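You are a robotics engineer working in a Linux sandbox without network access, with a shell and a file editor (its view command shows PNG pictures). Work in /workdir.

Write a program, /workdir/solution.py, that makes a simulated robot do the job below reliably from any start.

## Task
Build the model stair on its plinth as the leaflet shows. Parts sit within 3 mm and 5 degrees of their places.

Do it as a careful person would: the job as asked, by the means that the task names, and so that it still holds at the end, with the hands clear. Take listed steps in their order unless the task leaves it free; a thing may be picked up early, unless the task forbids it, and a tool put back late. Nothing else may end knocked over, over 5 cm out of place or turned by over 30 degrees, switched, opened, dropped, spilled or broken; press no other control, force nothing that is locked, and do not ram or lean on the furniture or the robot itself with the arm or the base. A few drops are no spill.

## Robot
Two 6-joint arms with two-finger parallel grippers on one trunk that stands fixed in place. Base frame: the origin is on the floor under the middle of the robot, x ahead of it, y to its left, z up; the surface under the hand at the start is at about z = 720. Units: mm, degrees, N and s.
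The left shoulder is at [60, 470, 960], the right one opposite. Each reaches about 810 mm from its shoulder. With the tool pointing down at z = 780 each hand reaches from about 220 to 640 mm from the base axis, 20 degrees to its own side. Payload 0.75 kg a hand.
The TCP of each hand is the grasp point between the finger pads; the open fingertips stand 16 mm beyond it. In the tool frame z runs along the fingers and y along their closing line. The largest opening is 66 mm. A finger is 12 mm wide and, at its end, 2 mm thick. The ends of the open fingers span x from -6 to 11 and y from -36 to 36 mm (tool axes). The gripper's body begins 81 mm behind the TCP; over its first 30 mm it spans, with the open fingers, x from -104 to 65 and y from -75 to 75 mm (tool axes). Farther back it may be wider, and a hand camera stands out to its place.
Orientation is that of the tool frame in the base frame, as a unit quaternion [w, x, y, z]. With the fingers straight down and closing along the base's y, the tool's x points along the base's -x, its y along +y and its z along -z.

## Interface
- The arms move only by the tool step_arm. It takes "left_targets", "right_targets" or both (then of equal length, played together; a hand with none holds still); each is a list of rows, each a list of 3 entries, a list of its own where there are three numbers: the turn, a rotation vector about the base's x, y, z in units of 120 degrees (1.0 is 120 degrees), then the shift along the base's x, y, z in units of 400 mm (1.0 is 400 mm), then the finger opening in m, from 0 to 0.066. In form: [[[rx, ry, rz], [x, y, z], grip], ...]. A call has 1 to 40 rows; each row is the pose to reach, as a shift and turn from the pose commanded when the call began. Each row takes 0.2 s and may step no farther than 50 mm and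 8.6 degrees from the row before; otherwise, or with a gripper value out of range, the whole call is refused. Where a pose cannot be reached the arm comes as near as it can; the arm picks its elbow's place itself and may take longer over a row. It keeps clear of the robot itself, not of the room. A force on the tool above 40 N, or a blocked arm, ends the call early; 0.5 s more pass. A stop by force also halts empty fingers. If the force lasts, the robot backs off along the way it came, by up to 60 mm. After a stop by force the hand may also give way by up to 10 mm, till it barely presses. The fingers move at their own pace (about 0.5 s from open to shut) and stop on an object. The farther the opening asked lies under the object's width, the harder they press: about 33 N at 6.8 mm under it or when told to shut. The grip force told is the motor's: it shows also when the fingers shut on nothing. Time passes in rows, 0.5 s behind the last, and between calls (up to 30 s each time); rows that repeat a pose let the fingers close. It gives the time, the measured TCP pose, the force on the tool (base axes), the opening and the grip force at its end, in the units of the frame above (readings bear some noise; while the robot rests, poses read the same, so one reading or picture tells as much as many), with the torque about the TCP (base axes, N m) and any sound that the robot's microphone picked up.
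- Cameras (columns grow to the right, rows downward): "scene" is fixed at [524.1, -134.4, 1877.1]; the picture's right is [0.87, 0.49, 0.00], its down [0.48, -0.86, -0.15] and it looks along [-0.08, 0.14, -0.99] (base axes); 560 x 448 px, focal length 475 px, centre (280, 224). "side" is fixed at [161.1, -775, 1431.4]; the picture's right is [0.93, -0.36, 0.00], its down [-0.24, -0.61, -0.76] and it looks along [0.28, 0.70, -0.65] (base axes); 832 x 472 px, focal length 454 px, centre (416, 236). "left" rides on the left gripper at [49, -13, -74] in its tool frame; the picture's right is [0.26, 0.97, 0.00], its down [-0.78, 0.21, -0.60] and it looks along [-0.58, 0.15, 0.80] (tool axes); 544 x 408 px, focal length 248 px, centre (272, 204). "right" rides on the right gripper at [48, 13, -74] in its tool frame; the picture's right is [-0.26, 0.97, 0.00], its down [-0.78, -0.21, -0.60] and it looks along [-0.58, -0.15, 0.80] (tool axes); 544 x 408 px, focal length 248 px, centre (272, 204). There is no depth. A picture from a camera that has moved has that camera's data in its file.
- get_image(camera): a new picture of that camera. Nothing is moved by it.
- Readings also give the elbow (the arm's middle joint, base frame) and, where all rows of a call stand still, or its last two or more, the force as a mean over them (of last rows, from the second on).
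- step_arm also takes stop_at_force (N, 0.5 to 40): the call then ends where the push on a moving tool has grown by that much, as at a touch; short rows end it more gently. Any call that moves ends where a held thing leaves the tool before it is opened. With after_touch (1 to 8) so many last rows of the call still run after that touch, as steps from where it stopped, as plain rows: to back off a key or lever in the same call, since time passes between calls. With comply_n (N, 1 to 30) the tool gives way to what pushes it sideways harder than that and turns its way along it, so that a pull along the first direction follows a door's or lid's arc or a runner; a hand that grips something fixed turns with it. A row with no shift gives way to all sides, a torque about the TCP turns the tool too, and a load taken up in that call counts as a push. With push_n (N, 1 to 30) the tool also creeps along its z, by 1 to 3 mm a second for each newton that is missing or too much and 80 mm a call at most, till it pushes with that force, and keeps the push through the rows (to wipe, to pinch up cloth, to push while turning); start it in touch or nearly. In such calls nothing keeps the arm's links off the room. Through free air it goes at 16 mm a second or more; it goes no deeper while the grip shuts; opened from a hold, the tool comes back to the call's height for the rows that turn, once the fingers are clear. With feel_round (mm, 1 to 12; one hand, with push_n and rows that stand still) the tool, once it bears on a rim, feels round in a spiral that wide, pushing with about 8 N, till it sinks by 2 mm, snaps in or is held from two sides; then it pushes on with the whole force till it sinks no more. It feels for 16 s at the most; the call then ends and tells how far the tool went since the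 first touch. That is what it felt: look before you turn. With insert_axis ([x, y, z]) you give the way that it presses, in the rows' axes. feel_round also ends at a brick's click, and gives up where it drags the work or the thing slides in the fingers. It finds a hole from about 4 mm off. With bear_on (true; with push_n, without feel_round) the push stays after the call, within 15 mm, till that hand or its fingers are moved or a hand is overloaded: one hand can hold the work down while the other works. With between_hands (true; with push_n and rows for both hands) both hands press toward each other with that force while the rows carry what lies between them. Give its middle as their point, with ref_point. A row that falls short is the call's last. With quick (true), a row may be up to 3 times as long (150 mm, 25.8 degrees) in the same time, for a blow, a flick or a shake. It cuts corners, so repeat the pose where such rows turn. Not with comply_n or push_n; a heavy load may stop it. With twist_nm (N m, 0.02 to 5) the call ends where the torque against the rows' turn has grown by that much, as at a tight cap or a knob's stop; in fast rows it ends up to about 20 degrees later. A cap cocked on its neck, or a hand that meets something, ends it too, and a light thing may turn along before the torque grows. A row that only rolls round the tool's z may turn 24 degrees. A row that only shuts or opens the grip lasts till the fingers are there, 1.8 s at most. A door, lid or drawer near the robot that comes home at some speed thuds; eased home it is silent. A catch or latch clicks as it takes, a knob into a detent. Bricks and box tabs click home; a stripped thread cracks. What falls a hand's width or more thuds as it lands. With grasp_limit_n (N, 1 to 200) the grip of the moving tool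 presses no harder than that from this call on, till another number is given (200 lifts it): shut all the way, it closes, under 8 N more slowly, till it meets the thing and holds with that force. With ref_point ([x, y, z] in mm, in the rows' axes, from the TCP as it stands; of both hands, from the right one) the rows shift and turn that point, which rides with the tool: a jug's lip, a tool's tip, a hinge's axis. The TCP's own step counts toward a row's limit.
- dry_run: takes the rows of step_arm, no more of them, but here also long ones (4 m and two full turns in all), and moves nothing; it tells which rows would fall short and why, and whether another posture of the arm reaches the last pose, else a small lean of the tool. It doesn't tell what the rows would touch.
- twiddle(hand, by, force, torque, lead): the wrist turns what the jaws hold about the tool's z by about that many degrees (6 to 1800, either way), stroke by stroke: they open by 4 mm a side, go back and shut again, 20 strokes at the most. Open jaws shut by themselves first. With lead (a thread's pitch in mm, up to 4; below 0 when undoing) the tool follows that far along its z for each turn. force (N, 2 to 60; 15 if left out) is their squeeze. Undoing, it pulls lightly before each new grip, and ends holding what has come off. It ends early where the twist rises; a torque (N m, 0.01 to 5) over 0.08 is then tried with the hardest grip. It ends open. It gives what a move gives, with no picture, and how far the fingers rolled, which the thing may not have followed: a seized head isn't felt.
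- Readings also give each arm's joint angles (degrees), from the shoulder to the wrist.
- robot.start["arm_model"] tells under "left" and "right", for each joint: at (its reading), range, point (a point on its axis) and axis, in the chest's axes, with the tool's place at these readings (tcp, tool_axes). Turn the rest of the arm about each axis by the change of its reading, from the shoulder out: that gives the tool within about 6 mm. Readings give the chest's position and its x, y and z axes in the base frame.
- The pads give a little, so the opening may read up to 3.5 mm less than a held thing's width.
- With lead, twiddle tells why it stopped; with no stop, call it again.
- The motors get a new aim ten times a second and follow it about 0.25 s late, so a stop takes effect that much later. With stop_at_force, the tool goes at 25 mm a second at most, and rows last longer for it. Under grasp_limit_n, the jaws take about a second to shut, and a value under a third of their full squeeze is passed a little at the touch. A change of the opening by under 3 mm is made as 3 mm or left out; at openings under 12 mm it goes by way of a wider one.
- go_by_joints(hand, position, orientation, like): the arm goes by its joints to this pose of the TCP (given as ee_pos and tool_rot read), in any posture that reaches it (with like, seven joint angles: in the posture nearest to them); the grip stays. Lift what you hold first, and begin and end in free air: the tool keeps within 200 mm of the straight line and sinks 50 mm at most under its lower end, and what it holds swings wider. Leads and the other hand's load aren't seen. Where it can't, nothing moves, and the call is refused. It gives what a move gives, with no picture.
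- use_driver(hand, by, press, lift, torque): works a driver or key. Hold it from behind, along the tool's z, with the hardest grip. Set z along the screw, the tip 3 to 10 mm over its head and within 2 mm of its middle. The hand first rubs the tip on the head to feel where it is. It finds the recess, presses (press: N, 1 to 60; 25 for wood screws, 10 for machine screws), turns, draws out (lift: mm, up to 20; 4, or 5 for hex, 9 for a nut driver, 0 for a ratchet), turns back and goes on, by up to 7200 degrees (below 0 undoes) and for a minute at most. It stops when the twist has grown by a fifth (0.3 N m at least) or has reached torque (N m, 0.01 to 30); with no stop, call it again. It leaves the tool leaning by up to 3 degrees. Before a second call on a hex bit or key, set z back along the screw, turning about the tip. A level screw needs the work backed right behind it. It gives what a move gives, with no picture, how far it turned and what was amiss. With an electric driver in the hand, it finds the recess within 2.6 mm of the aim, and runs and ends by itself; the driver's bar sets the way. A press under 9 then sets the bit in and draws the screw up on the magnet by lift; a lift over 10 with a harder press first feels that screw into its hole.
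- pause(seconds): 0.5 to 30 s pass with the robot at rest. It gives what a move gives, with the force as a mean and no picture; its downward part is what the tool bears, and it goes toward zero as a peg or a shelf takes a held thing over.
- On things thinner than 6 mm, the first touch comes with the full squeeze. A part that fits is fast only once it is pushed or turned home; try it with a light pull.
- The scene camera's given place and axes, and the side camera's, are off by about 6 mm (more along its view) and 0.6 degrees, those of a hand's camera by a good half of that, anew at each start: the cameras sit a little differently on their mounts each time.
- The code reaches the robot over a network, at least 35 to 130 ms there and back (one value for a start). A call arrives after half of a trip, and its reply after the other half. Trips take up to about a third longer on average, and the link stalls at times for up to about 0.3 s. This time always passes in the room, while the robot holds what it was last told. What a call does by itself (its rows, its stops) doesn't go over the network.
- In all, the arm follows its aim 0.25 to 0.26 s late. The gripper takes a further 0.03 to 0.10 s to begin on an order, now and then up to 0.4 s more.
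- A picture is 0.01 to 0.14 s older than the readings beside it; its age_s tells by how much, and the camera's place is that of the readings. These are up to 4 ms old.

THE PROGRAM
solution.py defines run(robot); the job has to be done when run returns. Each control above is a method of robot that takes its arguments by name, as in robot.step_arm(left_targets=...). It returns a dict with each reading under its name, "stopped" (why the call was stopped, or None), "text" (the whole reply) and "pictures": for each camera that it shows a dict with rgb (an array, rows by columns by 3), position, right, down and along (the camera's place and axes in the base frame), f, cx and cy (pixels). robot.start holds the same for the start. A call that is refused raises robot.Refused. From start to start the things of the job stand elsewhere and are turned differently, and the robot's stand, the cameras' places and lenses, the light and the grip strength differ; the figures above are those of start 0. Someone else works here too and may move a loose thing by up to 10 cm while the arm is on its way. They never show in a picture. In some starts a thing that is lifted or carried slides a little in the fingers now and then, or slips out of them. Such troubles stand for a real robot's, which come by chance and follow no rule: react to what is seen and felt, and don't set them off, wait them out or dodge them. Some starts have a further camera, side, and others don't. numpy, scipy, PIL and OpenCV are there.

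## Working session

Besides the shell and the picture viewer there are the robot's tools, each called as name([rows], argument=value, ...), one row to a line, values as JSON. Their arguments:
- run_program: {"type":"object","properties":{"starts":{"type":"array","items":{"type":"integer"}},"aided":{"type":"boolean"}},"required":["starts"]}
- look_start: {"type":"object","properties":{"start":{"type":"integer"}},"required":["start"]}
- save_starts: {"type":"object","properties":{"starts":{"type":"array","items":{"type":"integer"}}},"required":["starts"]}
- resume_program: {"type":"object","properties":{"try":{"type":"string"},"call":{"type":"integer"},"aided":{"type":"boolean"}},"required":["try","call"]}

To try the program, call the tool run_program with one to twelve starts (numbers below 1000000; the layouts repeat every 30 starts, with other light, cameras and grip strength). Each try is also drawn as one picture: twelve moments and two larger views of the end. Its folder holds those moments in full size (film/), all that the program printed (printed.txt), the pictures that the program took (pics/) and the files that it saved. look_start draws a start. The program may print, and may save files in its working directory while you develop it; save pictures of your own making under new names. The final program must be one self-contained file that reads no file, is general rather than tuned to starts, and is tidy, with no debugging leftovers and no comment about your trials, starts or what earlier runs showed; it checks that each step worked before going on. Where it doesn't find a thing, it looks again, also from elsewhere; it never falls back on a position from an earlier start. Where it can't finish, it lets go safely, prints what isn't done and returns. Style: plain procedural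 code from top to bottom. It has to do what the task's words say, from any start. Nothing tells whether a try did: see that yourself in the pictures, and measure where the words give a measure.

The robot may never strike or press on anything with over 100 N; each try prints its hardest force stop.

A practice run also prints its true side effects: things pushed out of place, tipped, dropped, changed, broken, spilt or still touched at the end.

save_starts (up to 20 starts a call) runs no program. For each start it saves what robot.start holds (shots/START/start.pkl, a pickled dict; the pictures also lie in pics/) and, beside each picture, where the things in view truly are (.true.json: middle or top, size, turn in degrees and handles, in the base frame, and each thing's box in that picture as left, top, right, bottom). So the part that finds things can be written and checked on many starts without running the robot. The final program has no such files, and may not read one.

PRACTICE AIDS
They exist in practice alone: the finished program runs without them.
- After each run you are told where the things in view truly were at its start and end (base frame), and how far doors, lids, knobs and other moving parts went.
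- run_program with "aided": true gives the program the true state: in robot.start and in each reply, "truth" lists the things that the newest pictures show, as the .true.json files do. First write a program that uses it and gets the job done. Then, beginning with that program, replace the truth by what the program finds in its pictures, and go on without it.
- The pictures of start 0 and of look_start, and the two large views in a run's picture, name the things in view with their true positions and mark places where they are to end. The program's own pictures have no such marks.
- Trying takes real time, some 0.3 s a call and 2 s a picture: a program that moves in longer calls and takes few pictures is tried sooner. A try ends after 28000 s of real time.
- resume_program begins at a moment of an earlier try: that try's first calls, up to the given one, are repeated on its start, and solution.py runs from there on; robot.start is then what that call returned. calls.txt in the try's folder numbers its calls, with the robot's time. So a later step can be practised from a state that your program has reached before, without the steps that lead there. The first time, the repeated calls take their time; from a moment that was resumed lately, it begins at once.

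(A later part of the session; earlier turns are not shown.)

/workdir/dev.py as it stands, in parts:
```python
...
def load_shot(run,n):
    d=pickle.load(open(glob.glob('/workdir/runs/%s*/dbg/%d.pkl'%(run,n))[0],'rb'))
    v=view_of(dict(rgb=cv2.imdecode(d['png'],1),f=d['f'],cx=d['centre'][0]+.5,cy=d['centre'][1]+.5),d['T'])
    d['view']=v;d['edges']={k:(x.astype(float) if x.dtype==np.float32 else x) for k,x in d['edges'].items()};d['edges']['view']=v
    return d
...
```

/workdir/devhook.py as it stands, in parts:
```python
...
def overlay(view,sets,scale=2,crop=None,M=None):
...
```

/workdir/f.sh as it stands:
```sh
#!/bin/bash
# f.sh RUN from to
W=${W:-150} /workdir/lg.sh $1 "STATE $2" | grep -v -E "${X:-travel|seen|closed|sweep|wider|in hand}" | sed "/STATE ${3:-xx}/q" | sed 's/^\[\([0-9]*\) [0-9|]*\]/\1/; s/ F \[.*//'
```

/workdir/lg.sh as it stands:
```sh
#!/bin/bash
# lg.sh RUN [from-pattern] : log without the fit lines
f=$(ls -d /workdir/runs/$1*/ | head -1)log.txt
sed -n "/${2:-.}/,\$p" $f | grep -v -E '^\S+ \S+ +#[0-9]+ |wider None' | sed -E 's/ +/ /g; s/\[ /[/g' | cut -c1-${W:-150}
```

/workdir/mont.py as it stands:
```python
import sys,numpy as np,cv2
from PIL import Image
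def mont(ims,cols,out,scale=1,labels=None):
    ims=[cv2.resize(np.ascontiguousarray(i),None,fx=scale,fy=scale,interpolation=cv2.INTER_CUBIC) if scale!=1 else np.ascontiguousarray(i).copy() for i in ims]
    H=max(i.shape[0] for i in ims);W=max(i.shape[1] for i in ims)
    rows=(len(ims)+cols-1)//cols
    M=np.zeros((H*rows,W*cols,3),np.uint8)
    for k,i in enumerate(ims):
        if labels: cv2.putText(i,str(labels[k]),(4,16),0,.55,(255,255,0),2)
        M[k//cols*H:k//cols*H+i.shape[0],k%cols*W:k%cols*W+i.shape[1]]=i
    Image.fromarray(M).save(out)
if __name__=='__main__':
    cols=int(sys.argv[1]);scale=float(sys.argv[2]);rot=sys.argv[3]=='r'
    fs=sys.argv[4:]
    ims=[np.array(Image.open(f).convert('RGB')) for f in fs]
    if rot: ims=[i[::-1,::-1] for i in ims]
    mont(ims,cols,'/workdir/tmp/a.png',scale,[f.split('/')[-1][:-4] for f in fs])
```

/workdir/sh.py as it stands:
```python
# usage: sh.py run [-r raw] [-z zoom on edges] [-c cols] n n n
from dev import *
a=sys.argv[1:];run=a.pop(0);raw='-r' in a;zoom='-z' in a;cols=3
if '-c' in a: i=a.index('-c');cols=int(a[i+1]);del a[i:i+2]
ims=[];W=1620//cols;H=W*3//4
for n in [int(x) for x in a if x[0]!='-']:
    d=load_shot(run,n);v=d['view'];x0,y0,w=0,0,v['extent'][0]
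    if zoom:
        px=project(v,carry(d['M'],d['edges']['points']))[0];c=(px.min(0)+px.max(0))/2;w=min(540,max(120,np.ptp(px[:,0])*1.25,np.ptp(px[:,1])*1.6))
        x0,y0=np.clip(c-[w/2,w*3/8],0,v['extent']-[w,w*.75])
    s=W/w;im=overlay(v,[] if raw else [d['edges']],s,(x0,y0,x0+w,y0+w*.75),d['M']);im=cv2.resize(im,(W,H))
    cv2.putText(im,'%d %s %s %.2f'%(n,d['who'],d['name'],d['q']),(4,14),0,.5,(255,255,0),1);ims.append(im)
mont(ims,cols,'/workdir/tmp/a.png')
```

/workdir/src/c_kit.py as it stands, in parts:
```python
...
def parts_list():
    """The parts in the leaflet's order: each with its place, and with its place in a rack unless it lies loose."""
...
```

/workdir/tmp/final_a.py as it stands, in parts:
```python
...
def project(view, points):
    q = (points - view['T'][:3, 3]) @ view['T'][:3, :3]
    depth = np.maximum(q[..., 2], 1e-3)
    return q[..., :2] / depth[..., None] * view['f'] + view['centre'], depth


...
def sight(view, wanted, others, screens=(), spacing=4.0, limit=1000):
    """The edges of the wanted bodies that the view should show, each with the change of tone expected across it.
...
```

```bash
cd /workdir; grep -E "^\[(83[5-9]|84[0-9]|85[0-9]|86[0-6]) " runs/035_start12/log.txt | grep -E "handrail|lower|at " | cut -c1-220; cat tmp/crop.py
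```

```text
[835 1588|968]    wider handrail 0.65 0.65 [ 0.38 -0.47 -0.25  0.92  3.13 -2.1 ]
[835 1588|968]    #515 left handrail n 186 q 0.68 x [ 0.71  1.19  2.5  -1.42  1.36 -0.37] sd [0.17 0.51 1.17 1.25 1.06 0.86]
[835 1588|968]    #516 right handrail n 275 q 0.65 x [-1.19 -3.7  -6.07  2.34  2.4  -2.17] sd [0.56 0.21 0.21 0.09 0.65 0.53]
[835 1588|968]   at 0.65 [ 1.23  1.31 70.02  1.08  3.75 -2.35]
[838 1593|972]    wider handrail 0.58 0.61 [ 0.22  0.2  -0.19 -0.02  1.64 -0.8 ]
[838 1593|972]    #519 left handrail n 184 q 0.5 x [-0.    0.01  0.15  0.01  0.15 -0.13] sd [0.1  0.23 0.43 0.15 0.59 0.45]
[838 1593|972]    #520 right handrail n 317 q 0.6 x [ 0.3   0.01 -0.15 -0.05  0.32 -0.13] sd [0.45 0.19 0.23 0.09 0.52 0.41]
[838 1593|972]   at 0.58 [ 1.04  1.05 50.81 -0.12  0.42 -0.24]
[842 1598|975]    #521 left handrail n 185 q 0.52 x [-0.    0.23  0.12 -0.26  0.13 -0.08] sd [0.1  0.31 0.49 0.61 0.54 0.41]
[842 1598|975]    #522 right handrail n 310 q 0.59 x [ 0.18 -0.43 -0.89  0.26  0.04  0.  ] sd [0.56 0.23 0.33 0.12 0.51 0.4 ]
[842 1598|975]   lower 0 40.14 0.57 h 39.61 off [-0.66 -0.03 39.43  0.1   0.06  0.03] F [5.6, -1.9, -2.4]
[845 1600|977]    #523 left handrail n 183 q 0.5 x [ 0.04  0.19  0.19 -0.27  0.07 -0.08] sd [0.1  0.32 0.53 0.63 0.52 0.39]
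[845 1600|977]    #524 right handrail n 296 q 0.62 x [ 0.39 -0.51 -0.71  0.23  0.06  0.07] sd [0.6  0.26 0.38 0.13 0.5  0.4 ]
[845 1600|977]   lower 0 31.61 0.59 h 33.84 off [ 1.08 -0.21 33.73  0.06 -0.16  0.2 ] F [12.0, -3.4, -1.4]
[848 1603|979]    #525 left handrail n 176 q 0.52 x [-0.02  0.26  0.15 -0.16  0.06 -0.16] sd [0.1  0.32 0.56 0.66 0.52 0.39]
[848 1603|979]    #526 right handrail n 275 q 0.6 x [ 0.28 -0.13 -0.2   0.05  0.04  0.03] sd [0.62 0.31 0.44 0.15 0.51 0.4 ]
[848 1603|979]   lower 0 25.84 0.58 h 24.93 off [ 0.62  0.69 24.71  0.12  0.24  0.2 ] F [-2.5, 1.5, -1.9]
[851 1605|981]    #527 left handrail n 173 q 0.56 x [ 0.02  0.09  0.17 -0.16  0.1  -0.1 ] sd [0.1  0.33 0.58 0.66 0.52 0.39]
[851 1605|981]    #528 right handrail n 270 q 0.63 x [ 0.27 -0.23 -0.56  0.17 -0.03  0.07] sd [0.63 0.32 0.46 0.15 0.52 0.41]
[851 1605|981]   lower 0 16.93 0.61 h 22.78 off [ 0.27 -0.09 22.06 -0.42 -0.02  0.02] F [4.6, -2.7, -0.3]
[854 1607|984]    #529 left handrail n 170 q 0.52 x [-0.09 -0.09  0.32 -0.22  0.01 -0.1 ] sd [0.1  0.33 0.59 0.66 0.52 0.4 ]
[854 1607|984]    #530 right handrail n 264 q 0.6 x [ 0.17  1.22  1.13 -0.7   0.    0.05] sd [0.64 0.36 0.49 0.16 0.53 0.42]
[854 1607|984]   lower 1 14.78 0.59 h 19.89 off [-0.67  0.45 18.32 -0.91 -0.03 -0.05] F [2.5, -1.1, 0.6]
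[857 1614|988]    #531 left handrail n 164 q 0.48 x [-0.04  0.    0.3  -0.24  0.04 -0.16] sd [0.1  0.34 0.61 0.69 0.52 0.4 ]
[857 1614|988]    #532 right handrail n 261 q 0.6 x [ 0.12  2.74  3.01 -1.76 -0.    0.06] sd [0.64 0.34 0.51 0.16 0.53 0.43]
[857 1614|988]   lower 2 11.89 0.59 h 18.95 off [-1.03  0.74 15.62 -1.95 -0.02 -0.31] F [3.5, -1.7, -2.3]
[860 1621|992]    #533 left handrail n 162 q 0.47 x [-0.04  0.01  0.36 -0.25  0.01 -0.21] sd [0.1  0.34 0.63 0.69 0.52 0.4 ]
[860 1621|992]    #534 right handrail n 261 q 0.61 x [ 0.1   2.81  3.04 -1.78 -0.04  0.09] sd [0.64 0.34 0.51 0.17 0.53 0.43]
[860 1621|992]   lower 3 10.95 0.6 h 18.08 off [-1.27  0.53 15.04 -1.78 -0.04 -0.24] F [-9.9, 3.3, -1.2]
[863 1625|997]    wider handrail 0.55 0.55 [  0.12  -7.5  -11.66   8.22   0.4   -0.02]
[863 1625|997]    #537 left handrail n 194 q 0.48 x [ 0.09 -0.16  0.57  4.99  0.91 -0.13] sd [0.13 0.55 1.39 1.57 1.25 0.76]
[863 1625|997]    #538 right handrail n 282 q 0.56 x [-0.27 -4.09 -7.53  3.3   0.03 -0.15] sd [0.53 0.36 0.41 0.19 1.03 0.6 ]
[863 1625|997]   at 0.55 [-0.62 -2.49 37.7   9.03  1.18 -0.37]
[866 1631|1001]    wider handrail 0.57 0.57 [  0.38  -6.48 -10.12   8.07  -0.01   0.13]
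[866 1631|1001]    #541 left handrail n 209 q 0.65 x [ 0.32 -0.4   0.31  7.47 -0.07  0.02] sd [0.09 0.47 1.01 1.23 1.1  0.61]
[866 1631|1001]    #542 right handrail n 284 q 0.54 x [ 0.23 -1.1  -2.33  0.6  -0.18  0.18] sd [0.45 0.4  0.36 0.18 0.95 0.53]
[866 1631|1001]   at 0.57 [ 0.41 -2.27 38.29  8.5  -0.33  0.13]
# crop.py run x y z halfwidth_px n n n : overlays around a bench point
import sys;sys.path.insert(0,'/workdir')
from dev import *
a=sys.argv[1:];run=a[0];p=np.array(a[1:4],float);w=2*float(a[4]);ims=[];cols=3;W=540;H=405
for n in map(int,a[5:]):
    d=load_shot(run,n);v=d['view'];c=project(v,p[None])[0][0];x0,y0=np.clip(c-[w/2,w*3/8],0,v['extent']-[w,w*.75])
    im=cv2.resize(overlay(v,[d['edges']],W/w,(x0,y0,x0+w,y0+w*.75),d['M']),(W,H))
    cv2.putText(im,'%d %s %s %.2f'%(n,d['who'],d['name'],d['q']),(4,14),0,.5,(255,255,0),1);ims.append(im)
mont(ims,cols,'/workdir/tmp/a.png')
```

```bash
cd /workdir; export OMP_NUM_THREADS=1; python3 sh.py 035_start12 -r -c 3 526 528 532 538 531 537
```

```text
(no output)
```

View /workdir/tmp/a.png

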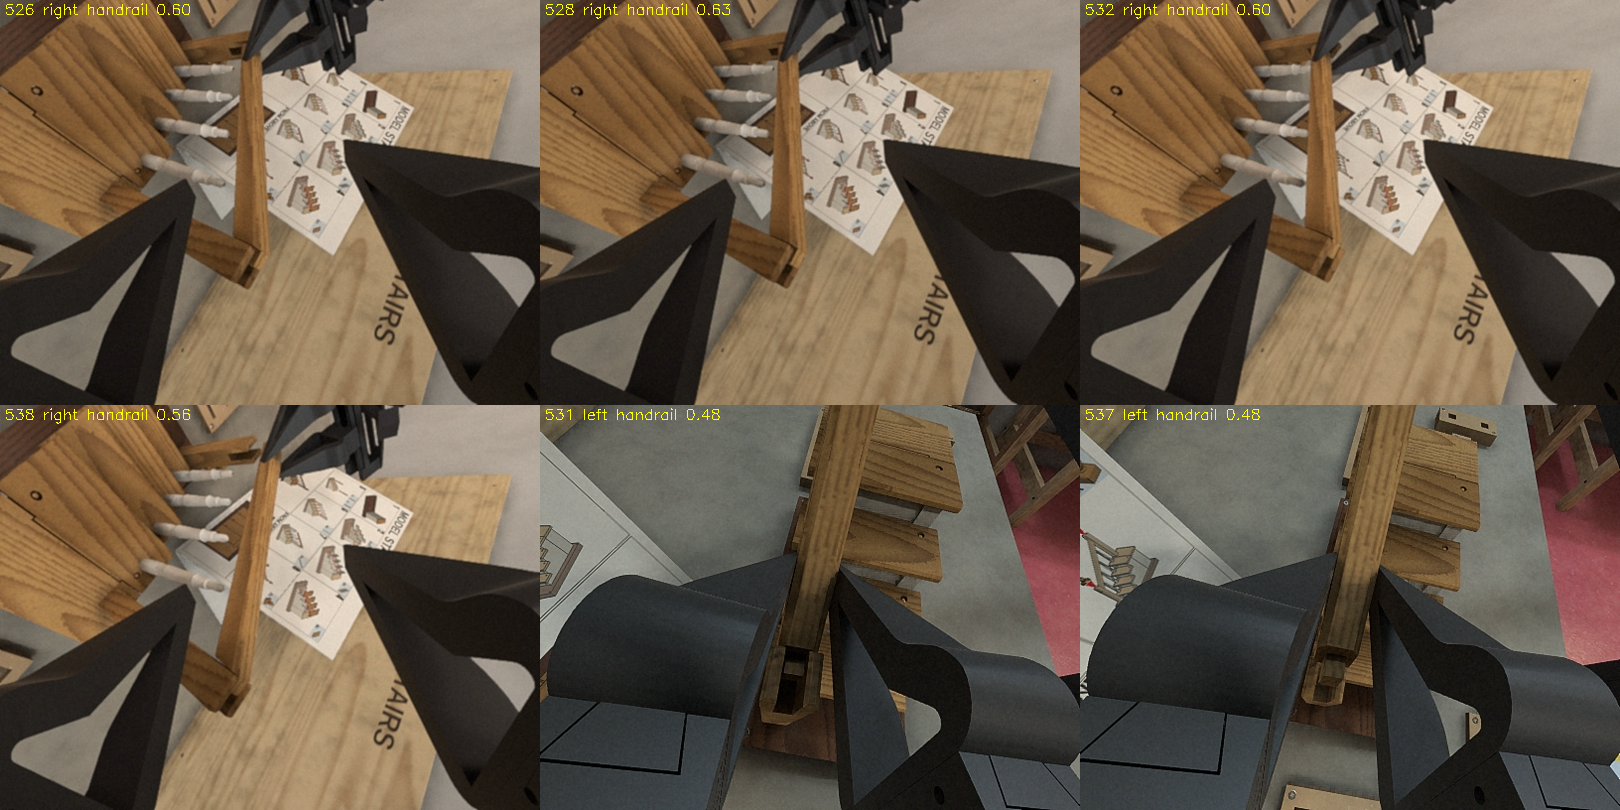

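```bash
cd /workdir; export OMP_NUM_THREADS=1; cat > tmp/crop2.py <<'E'
# crop2.py run x y z halfwidth_px part n n n : raw crop + overlay of given done part at nominal pose
import sys;sys.path.insert(0,'/workdir')
from dev import *
a=sys.argv[1:];run=a[0];p=np.array(a[1:4],float);w=2*float(a[4]);ims=[];cols=3;W=540;H=405
P={q['name']:q for q in parts_list()}
for n in map(int,a[6:]):
    d=load_shot(run,n);v=d['view'];c=project(v,p[None])[0][0];x0,y0=np.clip(c-[w/2,w*3/8],0,v['extent']-[w,w*.75])
    sets=[]
    if a[5]!='-': q=P[a[5]];sets=[sight(v,[(q['kind']['form'],q['place'])],[],spacing=3)]
    im=cv2.resize(overlay(v,sets,W/w,(x0,y0,x0+w,y0+w*.75)),(W,H))
    cv2.putText(im,'%d %s %s %.2f'%(n,d['who'],d['name'],d['q']),(4,14),0,.5,(255,255,0),1);ims.append(im)
mont(ims,cols,'/workdir/tmp/a.png')
E
python3 tmp/crop2.py 035_start12 42 -105 290 60 "tall post" 520 522 524 526 528 530 532 534 538
```

```text
(no output)
```

View /workdir/tmp/a.png

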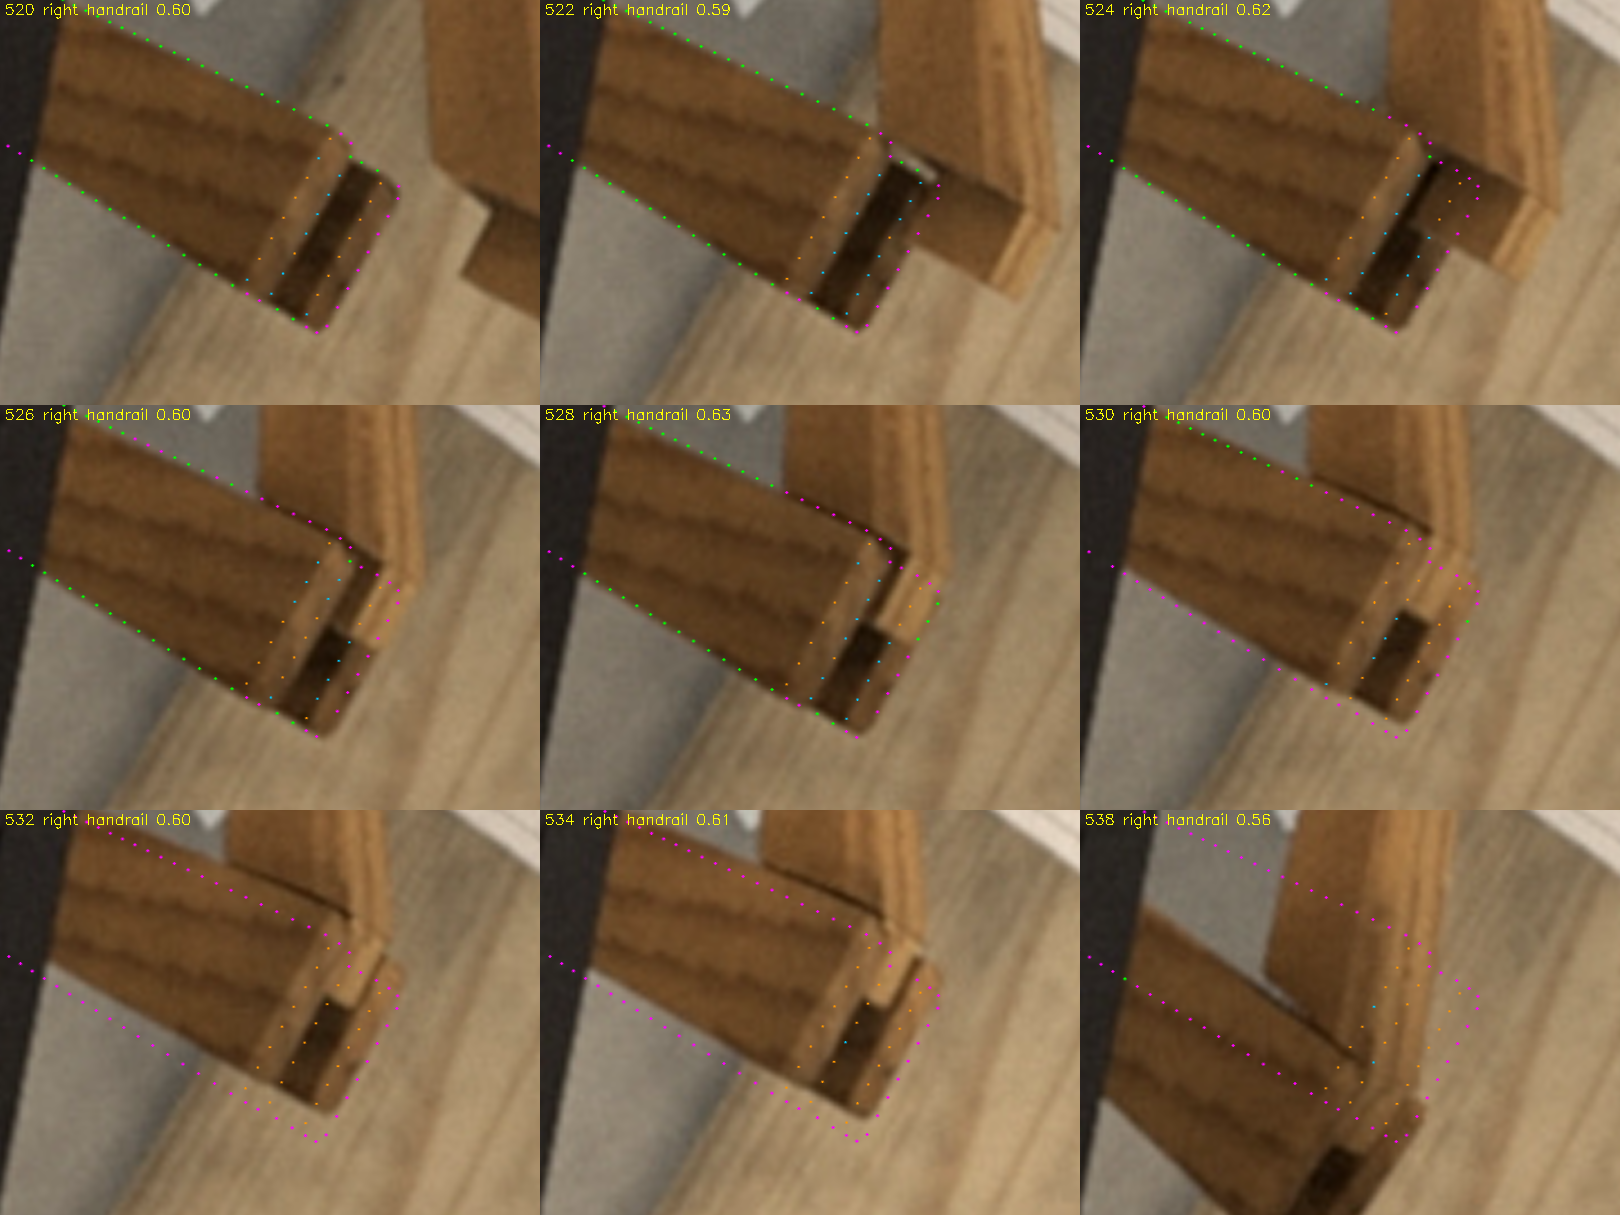

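```bash
cd /workdir; for r in 034_start0 035_start8; do echo == $r; X="travel|posts|seen|closed|inspect" ./f.sh $r "tall post" "spindle 1" | grep -v '#' | grep -v "wider None" | cut -c1-150 | head -48; done
```

```text
== 034_start0
639 STATE tall post call 639
639 PLAN tall post 0 0 0.19 right at [2. 0. 64.] dir [0.8 0. -0.6] cl [0. -1. 0.]
643 wider tall post 0.65 0.69 [-0.36 -0.13 -0.32 0.28 -0.5 0.9 ]
652 in hand 0.71 [-0.27 -0.01 -0.04 -0.51 0.06 -0.51] 19.3
652 PLAN tall post 0.12 0 0.02 right at [2. -0. 64.] dir [0.8 0. -0.6] cl [0. -1. -0.]
657 wider tall post 0.57 0.59 [-0.45 -0.46 -3.18 -0.2 0.27 1.65]
657 at 0.57 [-1.67 1.54 43.09 0.14 0.21 0.58]
660 wider tall post 0.58 0.58 [-0.12 -0.28 -2.87 -0.04 0.18 1.11]
660 at 0.58 [-0.01 -0.36 25.62 -0.2 0.08 0.24]
664 lower 0 13.54 0.56 h 17.38 off [0.43 -0.02 17.38 -0.33 0.23 0.68]
667 lower 0 9.38 0.55 h 17.7 off [0.95 -0.01 17.69 -0.37 0.85 0.76]
670 lower 1 9.7 0.58 h 17.49 off [0.9 0.15 17.49 -0.6 0.84 0.53]
673 lower 2 9.49 0.57 h 17.69 off [1.35 -0.76 17.69 -0.09 1.24 0.22]
676 lower 3 9.69 0.58 h 17.5 off [1.44 -0.52 17.5 -0.2 1.4 -0.01]
679 wider tall post 0.59 0.6 [-0.5 -0.16 -1.3 0.37 -0.31 0.26]
679 at 0.59 [0.09 -0.72 27.48 -0.51 0.01 0.15]
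682 wider tall post 0.59 0.6 [-0.07 0.02 -0.98 0.23 -0.08 -0.19]
682 at 0.59 [0.1 -0.66 27.68 -0.31 0.01 0.05]
686 lower 0 12.45 0.56 h 17.64 off [0.58 0.01 17.64 -0.49 0.64 0.25]
689 lower 1 9.64 0.6 h 17.94 off [1.22 -0.32 17.93 -0.6 1.13 0.45]
692 lower 2 9.94 0.6 h 18.16 off [1.41 -0.73 18.16 0.12 1.62 0.37]
695 lower 3 10.16 0.59 h 18.4 off [1.54 -0.68 18.39 -0.02 1.72 0.18]
698 wider tall post 0.59 0.59 [-0.29 0.01 -0. 0.15 0.33 0.11]
698 at 0.59 [0.52 -0.84 30.35 0.06 -0.1 -0.1 ]
701 wider tall post 0.58 0.58 [-0.12 0.01 -0.6 0.12 0.28 -0.07]
701 at 0.58 [0.59 -0.65 26.92 -0.19 -0.09 0.05]
705 lower 0 11.59 0.57 h 18.83 off [0.91 -0.32 18.83 -0.5 0.87 0.13]
708 lower 1 10.83 0.57 h 19.0 off [1. -0.18 19. -0.66 1.05 0.13]
711 lower 2 11.0 0.59 h 19.32 off [1.9 -0.8 19.32 -0.23 1.75 -0.11]
714 lower 3 11.32 0.58 h 19.24 off [1.62 -1.03 19.24 -0.23 1.58 -0.34]
717 wider tall post 0.58 0.58 [-0.41 -0.05 0.81 0.08 0.34 0.28]
717 at 0.58 [0.85 -0.47 29.69 -0.18 0.27 -0.19]
720 wider tall post 0.56 0.57 [-0.03 0.02 -1. 0.06 0.26 0. ]
720 at 0.56 [0.71 -0.25 25.18 -0.64 0.24 -0.11]
724 lower 0 12.48 0.55 h 19.45 off [0.46 -0.22 19.45 -0.14 -0.05 -0.01]
727 lower 1 11.45 0.56 h 19.6 off [0.79 -0.4 19.6 -0.38 -0.05 0.13]
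730 lower 2 11.6 0.56 h 19.94 off [0.98 -1.05 19.94 0.66 0.6 -0.33]
733 lower 3 11.94 0.55 h 20.09 off [1.32 -0.82 20.09 0.07 0.86 -0.21]
735 PLAN tall post 1.12 0 0.02 right at [3. 0. 61.] dir [1. -0. -0.2] cl [-0. -1. -0.]
740 wider tall post 0.6 0.57 [-0.66 -0.15 -1.29 0.08 0.46 0.3 ]
740 at 0.6 [-0.7 1.93 42.27 0.3 0.39 0.11]
743 wider tall post 0.54 0.54 [0.57 -0.1 -0.15 0.29 1.22 0.02]
743 at 0.54 [0.86 2.74 36.15 0.36 -0.81 0.1 ]
747 lower 0 27.56 0.57 h 36.08 off [1.03 2.15 36.08 1.04 0.84 -0.13]
750 lower 1 28.08 0.57 h 35.97 off [0.07 3.08 35.97 0.17 -0.43 0.09]
753 lower 2 27.97 0.56 h 36.23 off [-0.54 1.84 36.23 0.44 0.46 0.12]
756 lower 3 28.23 0.57 h 36.3 off [-0.45 1.64 36.29 0.52 1.49 -0.1 ]
759 wider tall post 0.57 0.58 [0.12 -0. -0.14 -0.05 1.16 0.16]
== 035_start8
604 STATE tall post call 604
604 PLAN tall post 0 0 0.19 right at [-0. 2. 64.] dir [-0. 0.9 -0.5] cl [1. 0. -0.]
608 wider tall post 0.69 0.69 [0.17 -0.84 0.61 0.29 0.03 0.84]
615 in hand 0.72 [-0.43 0.09 0.25 0.04 0.02 -0.19] 18.8
615 PLAN tall post 0.12 0 0.02 right at [-0. 2. 64.] dir [0. 0.9 -0.5] cl [1. -0. -0.]
620 wider tall post 0.62 0.64 [-0.63 0.22 -0.84 -0.91 -0.29 1.11]
620 at 0.62 [-1.05 0.17 42.52 -0.46 -0.28 0.2 ]
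623 wider tall post 0.66 0.68 [0.26 -0.78 -0.63 -0.96 -0.4 0.6 ]
623 at 0.66 [-0.97 0.29 25.19 -0.05 0.12 0.08]
627 lower 0 8.48 0.62 h 15.87 off [-1.14 0.9 15.87 0.57 0.92 -0.59]
630 lower 1 7.87 0.71 h 15.68 off [-0.68 0.72 15.68 0.53 0.87 -0.64]
633 lower 2 7.68 0.67 h 15.74 off [1. 0.37 15.74 0.52 -0.37 0.13]
636 lower 3 7.74 0.72 h 15.84 off [1.32 0.33 15.84 0.32 -0.62 0.08]
639 wider tall post 0.62 0.62 [-0.12 0.01 -0.25 1.28 0.48 0.66]
639 at 0.62 [-0.1 -0.11 32.68 0.2 -0.16 -0.16]
642 wider tall post 0.67 0.7 [-0.01 0.13 -0.26 1.17 0.45 0.14]
642 at 0.67 [0.78 -0.62 26.25 -0.03 -0.29 0.01]
646 lower 0 12.49 0.69 h 15.75 off [-0.72 0.22 15.75 0.56 0.54 -0.25]
649 lower 0 7.75 0.72 h 15.74 off [1.68 0.66 15.74 0.68 -0.52 -0.04]
652 lower 1 7.74 0.72 h 15.7 off [1.73 0.81 15.7 0.74 -0.52 -0.05]
655 lower 2 7.7 0.72 h 15.41 off [1.82 -0.05 15.41 0.67 -0.65 -0.21]
658 lower 3 7.41 0.66 h 15.69 off [1.48 -0.11 15.69 0.5 -0.51 -0.3 ]
661 wider tall post 0.69 0.7 [-0.07 0.01 -0.2 0.74 0.45 0.08]
661 at 0.69 [0.12 -0.32 32.75 0.29 -0.13 -0.26]
664 wider tall post 0.66 0.66 [0.02 -0.42 -0.08 -0.69 -0.22 0.28]
664 at 0.66 [0.02 -0.58 26.03 -0.02 0.02 0.1 ]
668 lower 0 9.13 0.71 h 15.56 off [-0. 0.35 15.56 0.46 0.01 -0.08]
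671 lower 1 7.56 0.68 h 15.63 off [1.03 0.43 15.63 0.33 -0.32 -0.18]
674 lower 2 7.63 0.71 h 15.64 off [1.27 0.37 15.64 0.3 -0.57 -0.03]
677 lower 3 7.64 0.7 h 15.52 off [1.69 0.58 15.51 0.73 -0.58 -0.08]
680 wider tall post 0.69 0.69 [-0.16 0.38 -0.3 1.18 0.58 -0.08]
680 at 0.69 [0.54 0.07 31.04 0.1 -0.3 -0.21]
683 wider tall post 0.68 0.69 [-0.14 0.28 -0.15 1.08 0.46 0.06]
683 at 0.68 [0.33 0.07 27.2 0.06 -0.26 -0.03]
687 lower 0 13.4 0.69 h 15.84 off [-0.09 0.88 15.84 -0.08 0.19 -0.23]
690 lower 0 7.84 0.68 h 15.65 off [0.92 0.83 15.65 0.27 0.14 -0.48]
693 lower 1 7.65 0.66 h 15.56 off [1.88 0.66 15.56 0.44 -0.04 -0.73]
696 lower 2 7.56 0.68 h 15.68 off [2.28 0.63 15.68 0.21 -0.68 -0.2 ]
699 lower 3 7.68 0.68 h 15.79 off [1.22 2.64 15.79 1.25 -0.55 -0.18]
701 PLAN tall post 1.12 0 0.02 right at [-1. 4. 65.] dir [0. 0.9 -0.4] cl [1. -0. -0.]
706 at 0.74 [-1.5 2.3 44.92 1.38 -0.12 -0.24]
709 at 0.76 [-0.26 -0.33 27.14 0.15 0.12 -0.28]
713 lower 0 13.41 0.77 h 15.16 off [-1.14 0.3 15.16 0.4 0.38 -0.32]
716 lower 0 7.16 0.69 h 14.83 off [0.78 1.01 14.83 0.33 -0.22 -0.19]
719 lower 1 6.83 0.72 h 14.63 off [1.02 0.86 14.63 0.94 -0.16 -0.26]
722 lower 2 6.63 0.72 h 14.6 off [1.27 1.26 14.59 0.81 -0.89 -0.11]
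725 lower 3 6.6 0.7 h 14.43 off [1.97 1.51 14.42 1.01 -0.78 -0.14]
728 at 0.73 [-0.26 -0.43 30.25 -0.13 -0.2 -0.03]
```

```bash
cd /workdir; cat > tmp/atstat.py <<'E'
import glob,re,numpy as np,collections
np.set_printoptions(precision=1,suppress=True,linewidth=200)
R=collections.defaultdict(list)
for d in sorted(glob.glob('/workdir/runs/03[3-9]*/')+glob.glob('/workdir/runs/04*/')):
    part=None;first=False;n=0;row=None
    for l in open(d+'log.txt'):
        m=re.match(r'\[(\d+) (\d+)\|(\d+)\] (.*)',l)
        if not m: continue
        t=m[4]
        if t.startswith('STATE'): part=t[6:].split(' call')[0];row=None
        if t.startswith('  posts'): first=True
        if t.startswith('  at') and first:
            first=False;v=np.array(t.split('[')[1].strip('] \n').split(),float);row=[d.split('/')[-2],v,0];R[re.sub(r' \d','',part)].append(row)
        if t.startswith('  lower') and row: row[2]+=1
for k,rows in R.items():
    v=np.array([r[1] for r in rows]);n=np.array([r[2] for r in rows])
    print(k,len(rows),'rot sd',v[:,3:].std(0),'steps med',np.median(n))
    for r in rows:
        if np.abs(r[1][3:]).max()>2 or r[2]>np.median(n)+6: print('    ',r[0],r[1],r[2])
E
python3 tmp/atstat.py
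```

```text
plain string 14 rot sd [1.6 0.2 0.3] steps med 2.5
     035_start3 [ 2.1  8.2 49.2 -5.8 -0.1 -0. ] 4
bored string 14 rot sd [3.  0.7 0.3] steps med 3.0
     034_start11 [-0.2 12.1 40.6  0.1  0.1 -0.2] 19
     034_start14 [ 2.1  6.7 48.  -5.4 -1.9  0.2] 2
     034_start4 [ 1.1  7.9 49.6 -5.5 -0.4  0.2] 2
     034_start5 [-0.1 12.7 30.4  2.4 -0.2  1. ] 6
     035_start10 [-1.4  9.3 48.6 -5.6  0.1  0.1] 2
     035_start12 [ 4.8  8.7 46.9 -5.7 -2.3  0.7] 1
     035_start3 [ 3.7 10.8 54.7 -5.4 -0.5  0.3] 4
     035_start8 [-1.4  8.8 45.1 -5.3 -0.2  0.7] 4
riser 58 rot sd [0.3 0.7 0.2] steps med 5.0
     034_start14 [ 2.1  5.5 52.2  0.4  0.2  0.4] 17
     034_start14 [ 1.   2.5 48.2  0.2  0.2  0. ] 18
     034_start7 [ 0.4  0.9 53.5 -0.5  2.5  0.7] 10
     035_start10 [-3.7  2.5 52.4  0.3  0.3 -0.2] 14
     035_start10 [-1.7  2.4 53.6  0.2  2.1  0.1] 4
     035_start3 [ 1.4  4.1 47.5  0.4  0.2  0.2] 12
     035_start3 [ 1.3  6.6 49.6 -0.3 -0.   0.3] 22
     035_start3 [ 0.8  6.  55.5  0.1  0.4  0.2] 17
tread 68 rot sd [1.  0.8 0.3] steps med 4.0
     033_start1 [-0.7 10.7 35.4 -0.3  0.3  0.3] 23
     033_start6 [-1.  10.8 37.1  1.3  1.4 -0.2] 17
     034_start0 [-0.1 11.8 34.8  0.6  2.3 -0.2] 9
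     034_start0 [ 1.4 13.2 35.1 -3.6 -0.2  0.7] 3
     034_start11 [ 0.8 10.  35.9  0.5  0.2 -0.2] 21
     034_start5 [-0.4 12.4 31.9  0.3  3.8  0.1] 4
     034_start7 [ 1.2 10.2 34.1  1.3  0.8 -0.3] 13
     034_start7 [ 0.  12.2 35.   1.8  0.5  0.1] 17
     034_start7 [ 1.8 10.2 36.8  1.5  0.2 -0.2] 16
     035_start2 [ 1.1 11.5 36.7  0.7  0.3 -0.3] 16
     035_start8 [-0.5 11.  33.8  0.9  0.7  0.1] 12
     035_start9 [-0.8 11.8 32.7 -0.   4.1 -0.3] 10
short post 14 rot sd [0.5 0.3 0.3] steps med 3.0
tall post 18 rot sd [0.5 0.3 0.3] steps med 3.5
     034_start0 [-1.7  1.5 43.1  0.1  0.2  0.6] 17
     034_start0 [-0.7  1.9 42.3  0.3  0.4  0.1] 16
     035_start8 [-1.1  0.2 42.5 -0.5 -0.3  0.2] 18
     035_start8 [-1.5  2.3 44.9  1.4 -0.1 -0.2] 18
spindle 56 rot sd [0.5 0.6 0.2] steps med 3.0
     033_start1 [ 0.5  0.9 48.1  1.4 -1.1  0.2] 12
     034_start14 [ 0.9 -1.9 46.4 -0.4 -0.7 -0.3] 13
handrail 17 rot sd [0.7 1.4 0.9] steps med 7.0
     033_start6 [ 0.9  0.2 68.7  1.   2.3 -1.3] 6
     034_start14 [ 0.2 -0.5 70.3 -1.7 -0.3  0.1] 20
     034_start5 [-0.3  1.5 70.1 -0.3  1.  -0.4] 26
     034_start5 [ 1.1 -1.5 70.6 -0.  -0.2  0. ] 29
     035_start12 [ 1.2  1.3 70.   1.1  3.8 -2.4] 15
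     035_start8 [-1.8  2.2 75.6  0.4  4.  -3.3] 12
lower cap 17 rot sd [0.5 0.3 0.2] steps med 2.0
     034_start14 [-0.8 -1.1 33.3  0.6  0.1 -0.1] 18
     034_start14 [-0.2 -0.1 34.4  0.1 -0.1  0. ] 18
     034_start14 [-0.  -0.  35.3  0.3 -0.1  0.1] 17
     034_start14 [-1.8  0.9 34.2  1.4  0.2 -0.1] 18
     034_start14 [-0.  -0.2 36.   0.1 -0.1 -0.4] 12
     034_start14 [-1.4  1.8 36.1 -0.6  0.2  0.1] 17
     034_start14 [-0.4 -0.4 34.1 -0.2 -0.3  0.4] 17
upper cap 9 rot sd [0.8 1.3 1.9] steps med 1.0
     035_start2 [ 0.2 -0.6 34.7  2.3 -4.  -6.1] 1
```

```bash
cd /workdir; export OMP_NUM_THREADS=1; python3 sh.py 035_start12 -z -c 2 515 516 519 520
```

```text
(no output)
```

View /workdir/tmp/a.png

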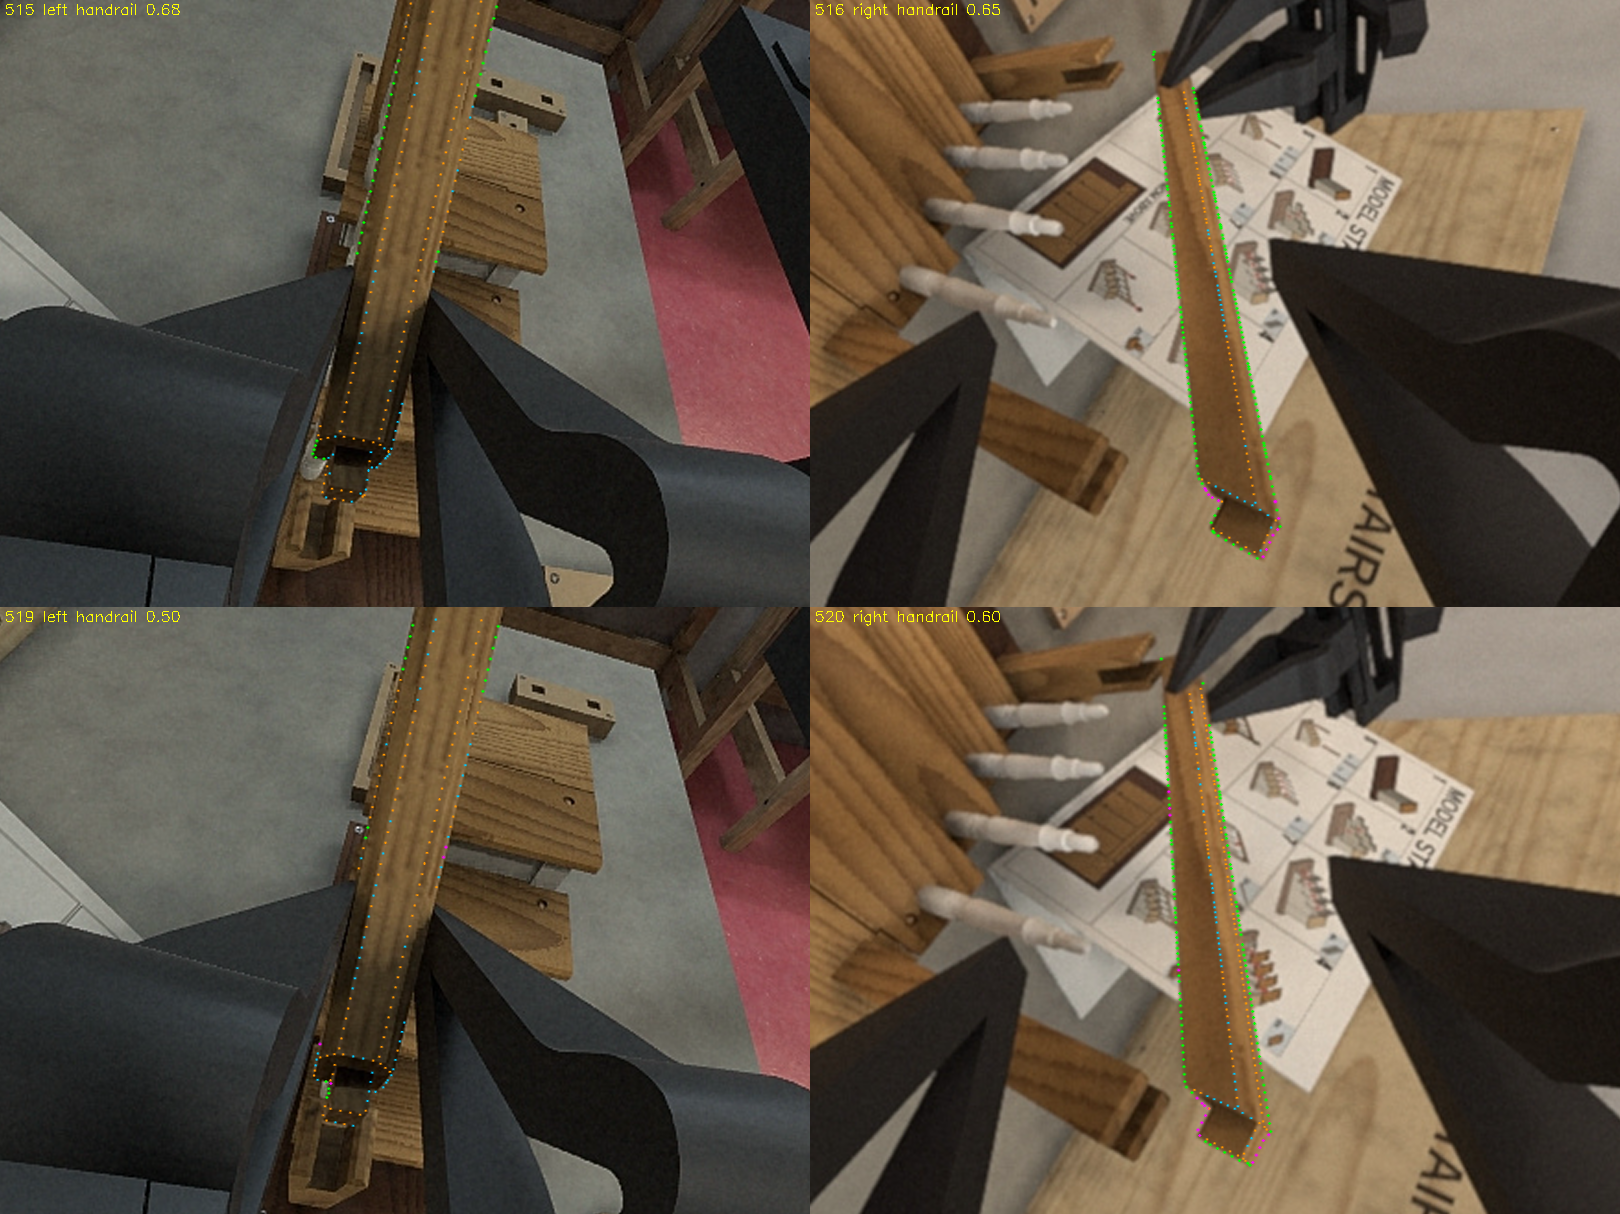

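```bash
cd /workdir; for r in $(ls runs | grep -E "^03[3-5]"); do echo "== $r $(X="travel" ./f.sh $r "tall post" "spindle 1" | grep PLAN | tail -1 | cut -d' ' -f8-)"; X="travel|posts|seen|closed|inspect|wider|in hand|PLAN|STATE" ./f.sh $r "tall post" "spindle 1" | grep -v '#' | cut -c1-150 | tail -5; done
```

```text
== 033_start1 right at [0. 0. 64.] dir [0.8 0. -0.6] cl [0. -1. -0.]
1026 at 0.49 [-1.83 -0.73 32.55 -0.51 0.14 0.07]
1029 at 0.53 [-0.88 -0.35 15.8 -0.2 -0.07 -0.26]
1033 lower 0 2.76 0.52 h 1.26 off [-0.57 -0.45 1.18 -0.47 0.02 0.23]
1038 PUT upper cap 0.52 [-0.4 -0.37 0.22 0.14 0.2 0.1 ]
1040 FINISHED []
== 033_start6 right at [-2. 0. 62.] dir [-0.6 -0. -0.8] cl [-0. 1. -0.]
929 at 0.54 [-2.07 -0.56 35.62 0.14 0.39 0.42]
932 at 0.62 [-2.89 -0.7 15.98 0.19 0.47 0.01]
936 lower 0 -0.84 0.66 h 0.02 off [-0.55 -0.21 -0.02 0.24 0. 0. ]
941 PUT upper cap 0.63 [-0.34 -0.2 -0.32 -0.11 -0.12 0.07]
944 FINISHED []
== 034_start0 left at [0. 1. 111.] dir [-0. 1. -0.2] cl [1. 0. 0.]
1118 at 0.48 [-0.63 -1.4 36.79 0.03 -0.15 -0.05]
1121 at 0.58 [-1.3 -2.1 16.91 -0.17 -0.19 -0.03]
1125 lower 0 0.49 0.56 h 2.14 off [0.1 -0.47 2.13 -0.04 -0.11 -0.2 ]
1130 PUT upper cap 0.56 [-0.05 0.1 0.23 0.11 0.11 -0.26]
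1132 FINISHED []
== 034_start11 right at [-1. 0. 63.] dir [-0.6 -0. -0.8] cl [-0. 1. -0.]
970 at 0.64 [-0.78 -0.8 21.52 0.18 -0.16 0.21]
974 lower 0 3.51 0.67 h 5.48 off [0.2 -0.52 5.46 0.06 -0.04 0.12]
977 lower 0 -2 0.7 h 0.06 off [0.52 -0.45 -0.04 0.29 -0.28 0.19]
982 PUT upper cap 0.63 [0.28 -0.24 0.05 -0.05 -0.16 0.15]
984 FINISHED []
== 034_start14 right at [3. 0. 65.] dir [0.9 -0. -0.3] cl [0. -1. 0.]
1881 lower 1 -0.51 0.55 h 7.64 off [1.41 -2. 7.56 -0.93 -0.47 0.35]
1884 lower 2 -0.36 0.56 h 7.6 off [0.2 -2.07 7.57 -0.75 -0.58 -0.07]
1887 lower 3 -0.4 0.55 h 7.63 off [1.18 -2.02 7.62 -0.68 -0.64 0.07]
1889 SET DOWN lower cap (array([-164.01, -44.04, 16.6 ]), array([2.45, 141.83, 108.83]))
1896 FINISHED ['lower cap', 'upper cap']
== 034_start4 right at [-0. 1. 64.] dir [0. 0.8 -0.6] cl [1. -0. 0.]
900 lower 0 2.55 0.7 h 6.86 off [0.38 -0.7 6.79 0.15 -0.26 0.06]
903 lower 0 -1.14 0.63 h 6.1 off [2.24 0.41 4.7 3.3 -4.71 -0.77]
906 lower 1 -1.9 0.74 h 1.56 off [0.47 -1.06 1.32 1.23 -0.17 0.03]
911 PUT upper cap 0.72 [0.09 0.02 -0. 0.15 -0.14 0.08]
913 FINISHED []
== 034_start5 right at [-1. -0. 63.] dir [-0.6 -0. -0.8] cl [-0. 1. -0.]
1222 lower 2 13.64 0.69 h 21.21 off [-0.64 3.36 18.1 1.78 -0.49 0.34]
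1225 lower 3 13.21 0.68 h 21.79 off [-1.34 3.64 17.72 2.32 -0.68 0.18]
1227 SET DOWN handrail (array([-195.88, 80.52, 88.28]), array([-7.14, 70.71, -157.07]))
1238 scene handrail [(np.float64(0.49), array([-250., 130., 8.])), (np.float64(0.45), array([-233., 130., 8.])), (np.float64(0.43), array(
1263 FINISHED ['handrail', 'lower cap', 'upper cap']
== 034_start7 right at [-0. 1. 62.] dir [0. 0.5 -0.9] cl [1. 0. 0.]
1218 at 0.52 [-1.24 -0.43 39.79 0.27 -0.52 0.11]
1221 at 0.56 [-0.1 -0.83 19.15 0.06 -0.26 0.25]
1225 lower 0 2.79 0.52 h 1.89 off [0.16 -0.37 1.88 -0.21 -0.16 0.25]
1230 PUT upper cap 0.61 [0.42 -0.24 -0.27 0.18 -0.31 -0.09]
1232 FINISHED []
== 035_start10 right at [-0. 1. 64.] dir [-0. 0.8 -0.6] cl [1. 0. -0.]
963 sweep upper cap [-50. 0. 0.] []
965 sweep upper cap [-160. -210. 0.] [(np.float64(0.02), array([-162., -419., 22.])), (np.float64(0.02), array([-161., -416., 21.])), (np.
968 sweep upper cap [-160. 210. 0.] [(np.float64(0.07), array([-27., 280., 29.])), (np.float64(0.07), array([-28., 280., 30.])), (np.float
971 sweep upper cap [60. 0. 0.] [(np.float64(0.49), array([121., -63., -0.])), (np.float64(0.49), array([121., -63., -0.])), (np.float64(0
980 FINISHED ['upper cap']
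== 035_start12 right at [-0. 2. 64.] dir [0. 0.9 -0.5] cl [1. -0. -0.]
1042 sweep handrail [60. 0. 0.] [(np.float64(0.04), array([-53., 93., 61.])), (np.float64(0.01), array([-66., 94., 50.])), (np.float64(0.0
1045 sweep handrail [-50. -210. 0.] [(np.float64(0.13), array([-94., 212., 25.])), (np.float64(0.12), array([-125., 158., 12.])), (np.floa
1048 sweep handrail [60. 210. 0.] [(np.float64(0.01), array([-69., 133., 28.])), (np.float64(0.0), array([-57., 145., 30.])), (np.float64(
1051 sweep handrail [60. -210. 0.] [(np.float64(0.0), array([-6., -295., 24.])), (np.float64(0.0), array([-22., -301., 30.])), (np.float64
1052 FINISHED ['handrail', 'lower cap', 'upper cap']
== 035_start2 right at [-1. -0. 64.] dir [-0.6 -0. -0.8] cl [-0. 1. -0.]
902 at 0.6 [0.19 -0.59 34.69 2.31 -4.05 -6.09]
905 at 0.57 [0.74 -0.42 18.47 -0.27 -1.7 -2.13]
909 lower 0 1.35 0.65 h 0.53 off [1.04 0.49 0.49 -0.3 -0.08 -0.64]
914 PUT upper cap 0.66 [-0.02 -0.09 0.22 0.11 -0.47 -0.76]
916 FINISHED []
== 035_start3 right at [1. 0. 64.] dir [0.9 -0. -0.5] cl [-0. -1. 0.]
1204 STOPPED left stopped in row 3 (left hand): the force on the tool passed its limit at 46 N (the readings are from after the stop); the
1205 aim set left [-29.99 57.07 68.2 -50.29 43.61 -87.35] [0.02 0.18 0.04 0.08 0.3 0.14]
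1221 STOPPED left stopped in row 5 (left hand): the force on the tool passed its limit at 40 N (the readings are from after the stop); the
1222 aim set left [-37.11 62.99 47.46 -15.97 57.07 57.59] [-0.06 -0.03 0.06 0.21 -0.15 -0.29]
1229 FINISHED ['handrail', 'lower cap', 'upper cap']
== 035_start8 right at [-1. 2. 65.] dir [0. 0.9 -0.5] cl [1. -0. -0.]
1155 at 0.48 [-1.22 0.24 17.79 -0.12 0.29 0. ]
1159 lower 0 2.86 0.48 h 1.88 off [-0.08 -0.11 1.84 -0.19 0.09 0.01]
1164 PUT upper cap 0.49 [0.1 -0.13 0.08 -0. 0.15 0.21]
1168 PUT upper cap 0.68 [-0.07 -0.32 0.06 -0.16 -0.01 0.24]
1169 FINISHED []
== 035_start9 right at [-0. 2. 64.] dir [-0. 0.8 -0.6] cl [1. -0. -0.]
1068 at 0.5 [-1.19 -1.52 41.78 0.31 -0.83 -0.41]
1071 at 0.57 [-0.24 -0.43 20.25 0.1 -0.36 -0.25]
1075 lower 0 4.19 0.63 h 0.25 off [-0.51 0.49 0.16 -0.22 0.32 0.03]
1080 PUT upper cap 0.59 [-0.35 0.14 0.15 -0. 0.27 0. ]
1082 FINISHED []
```

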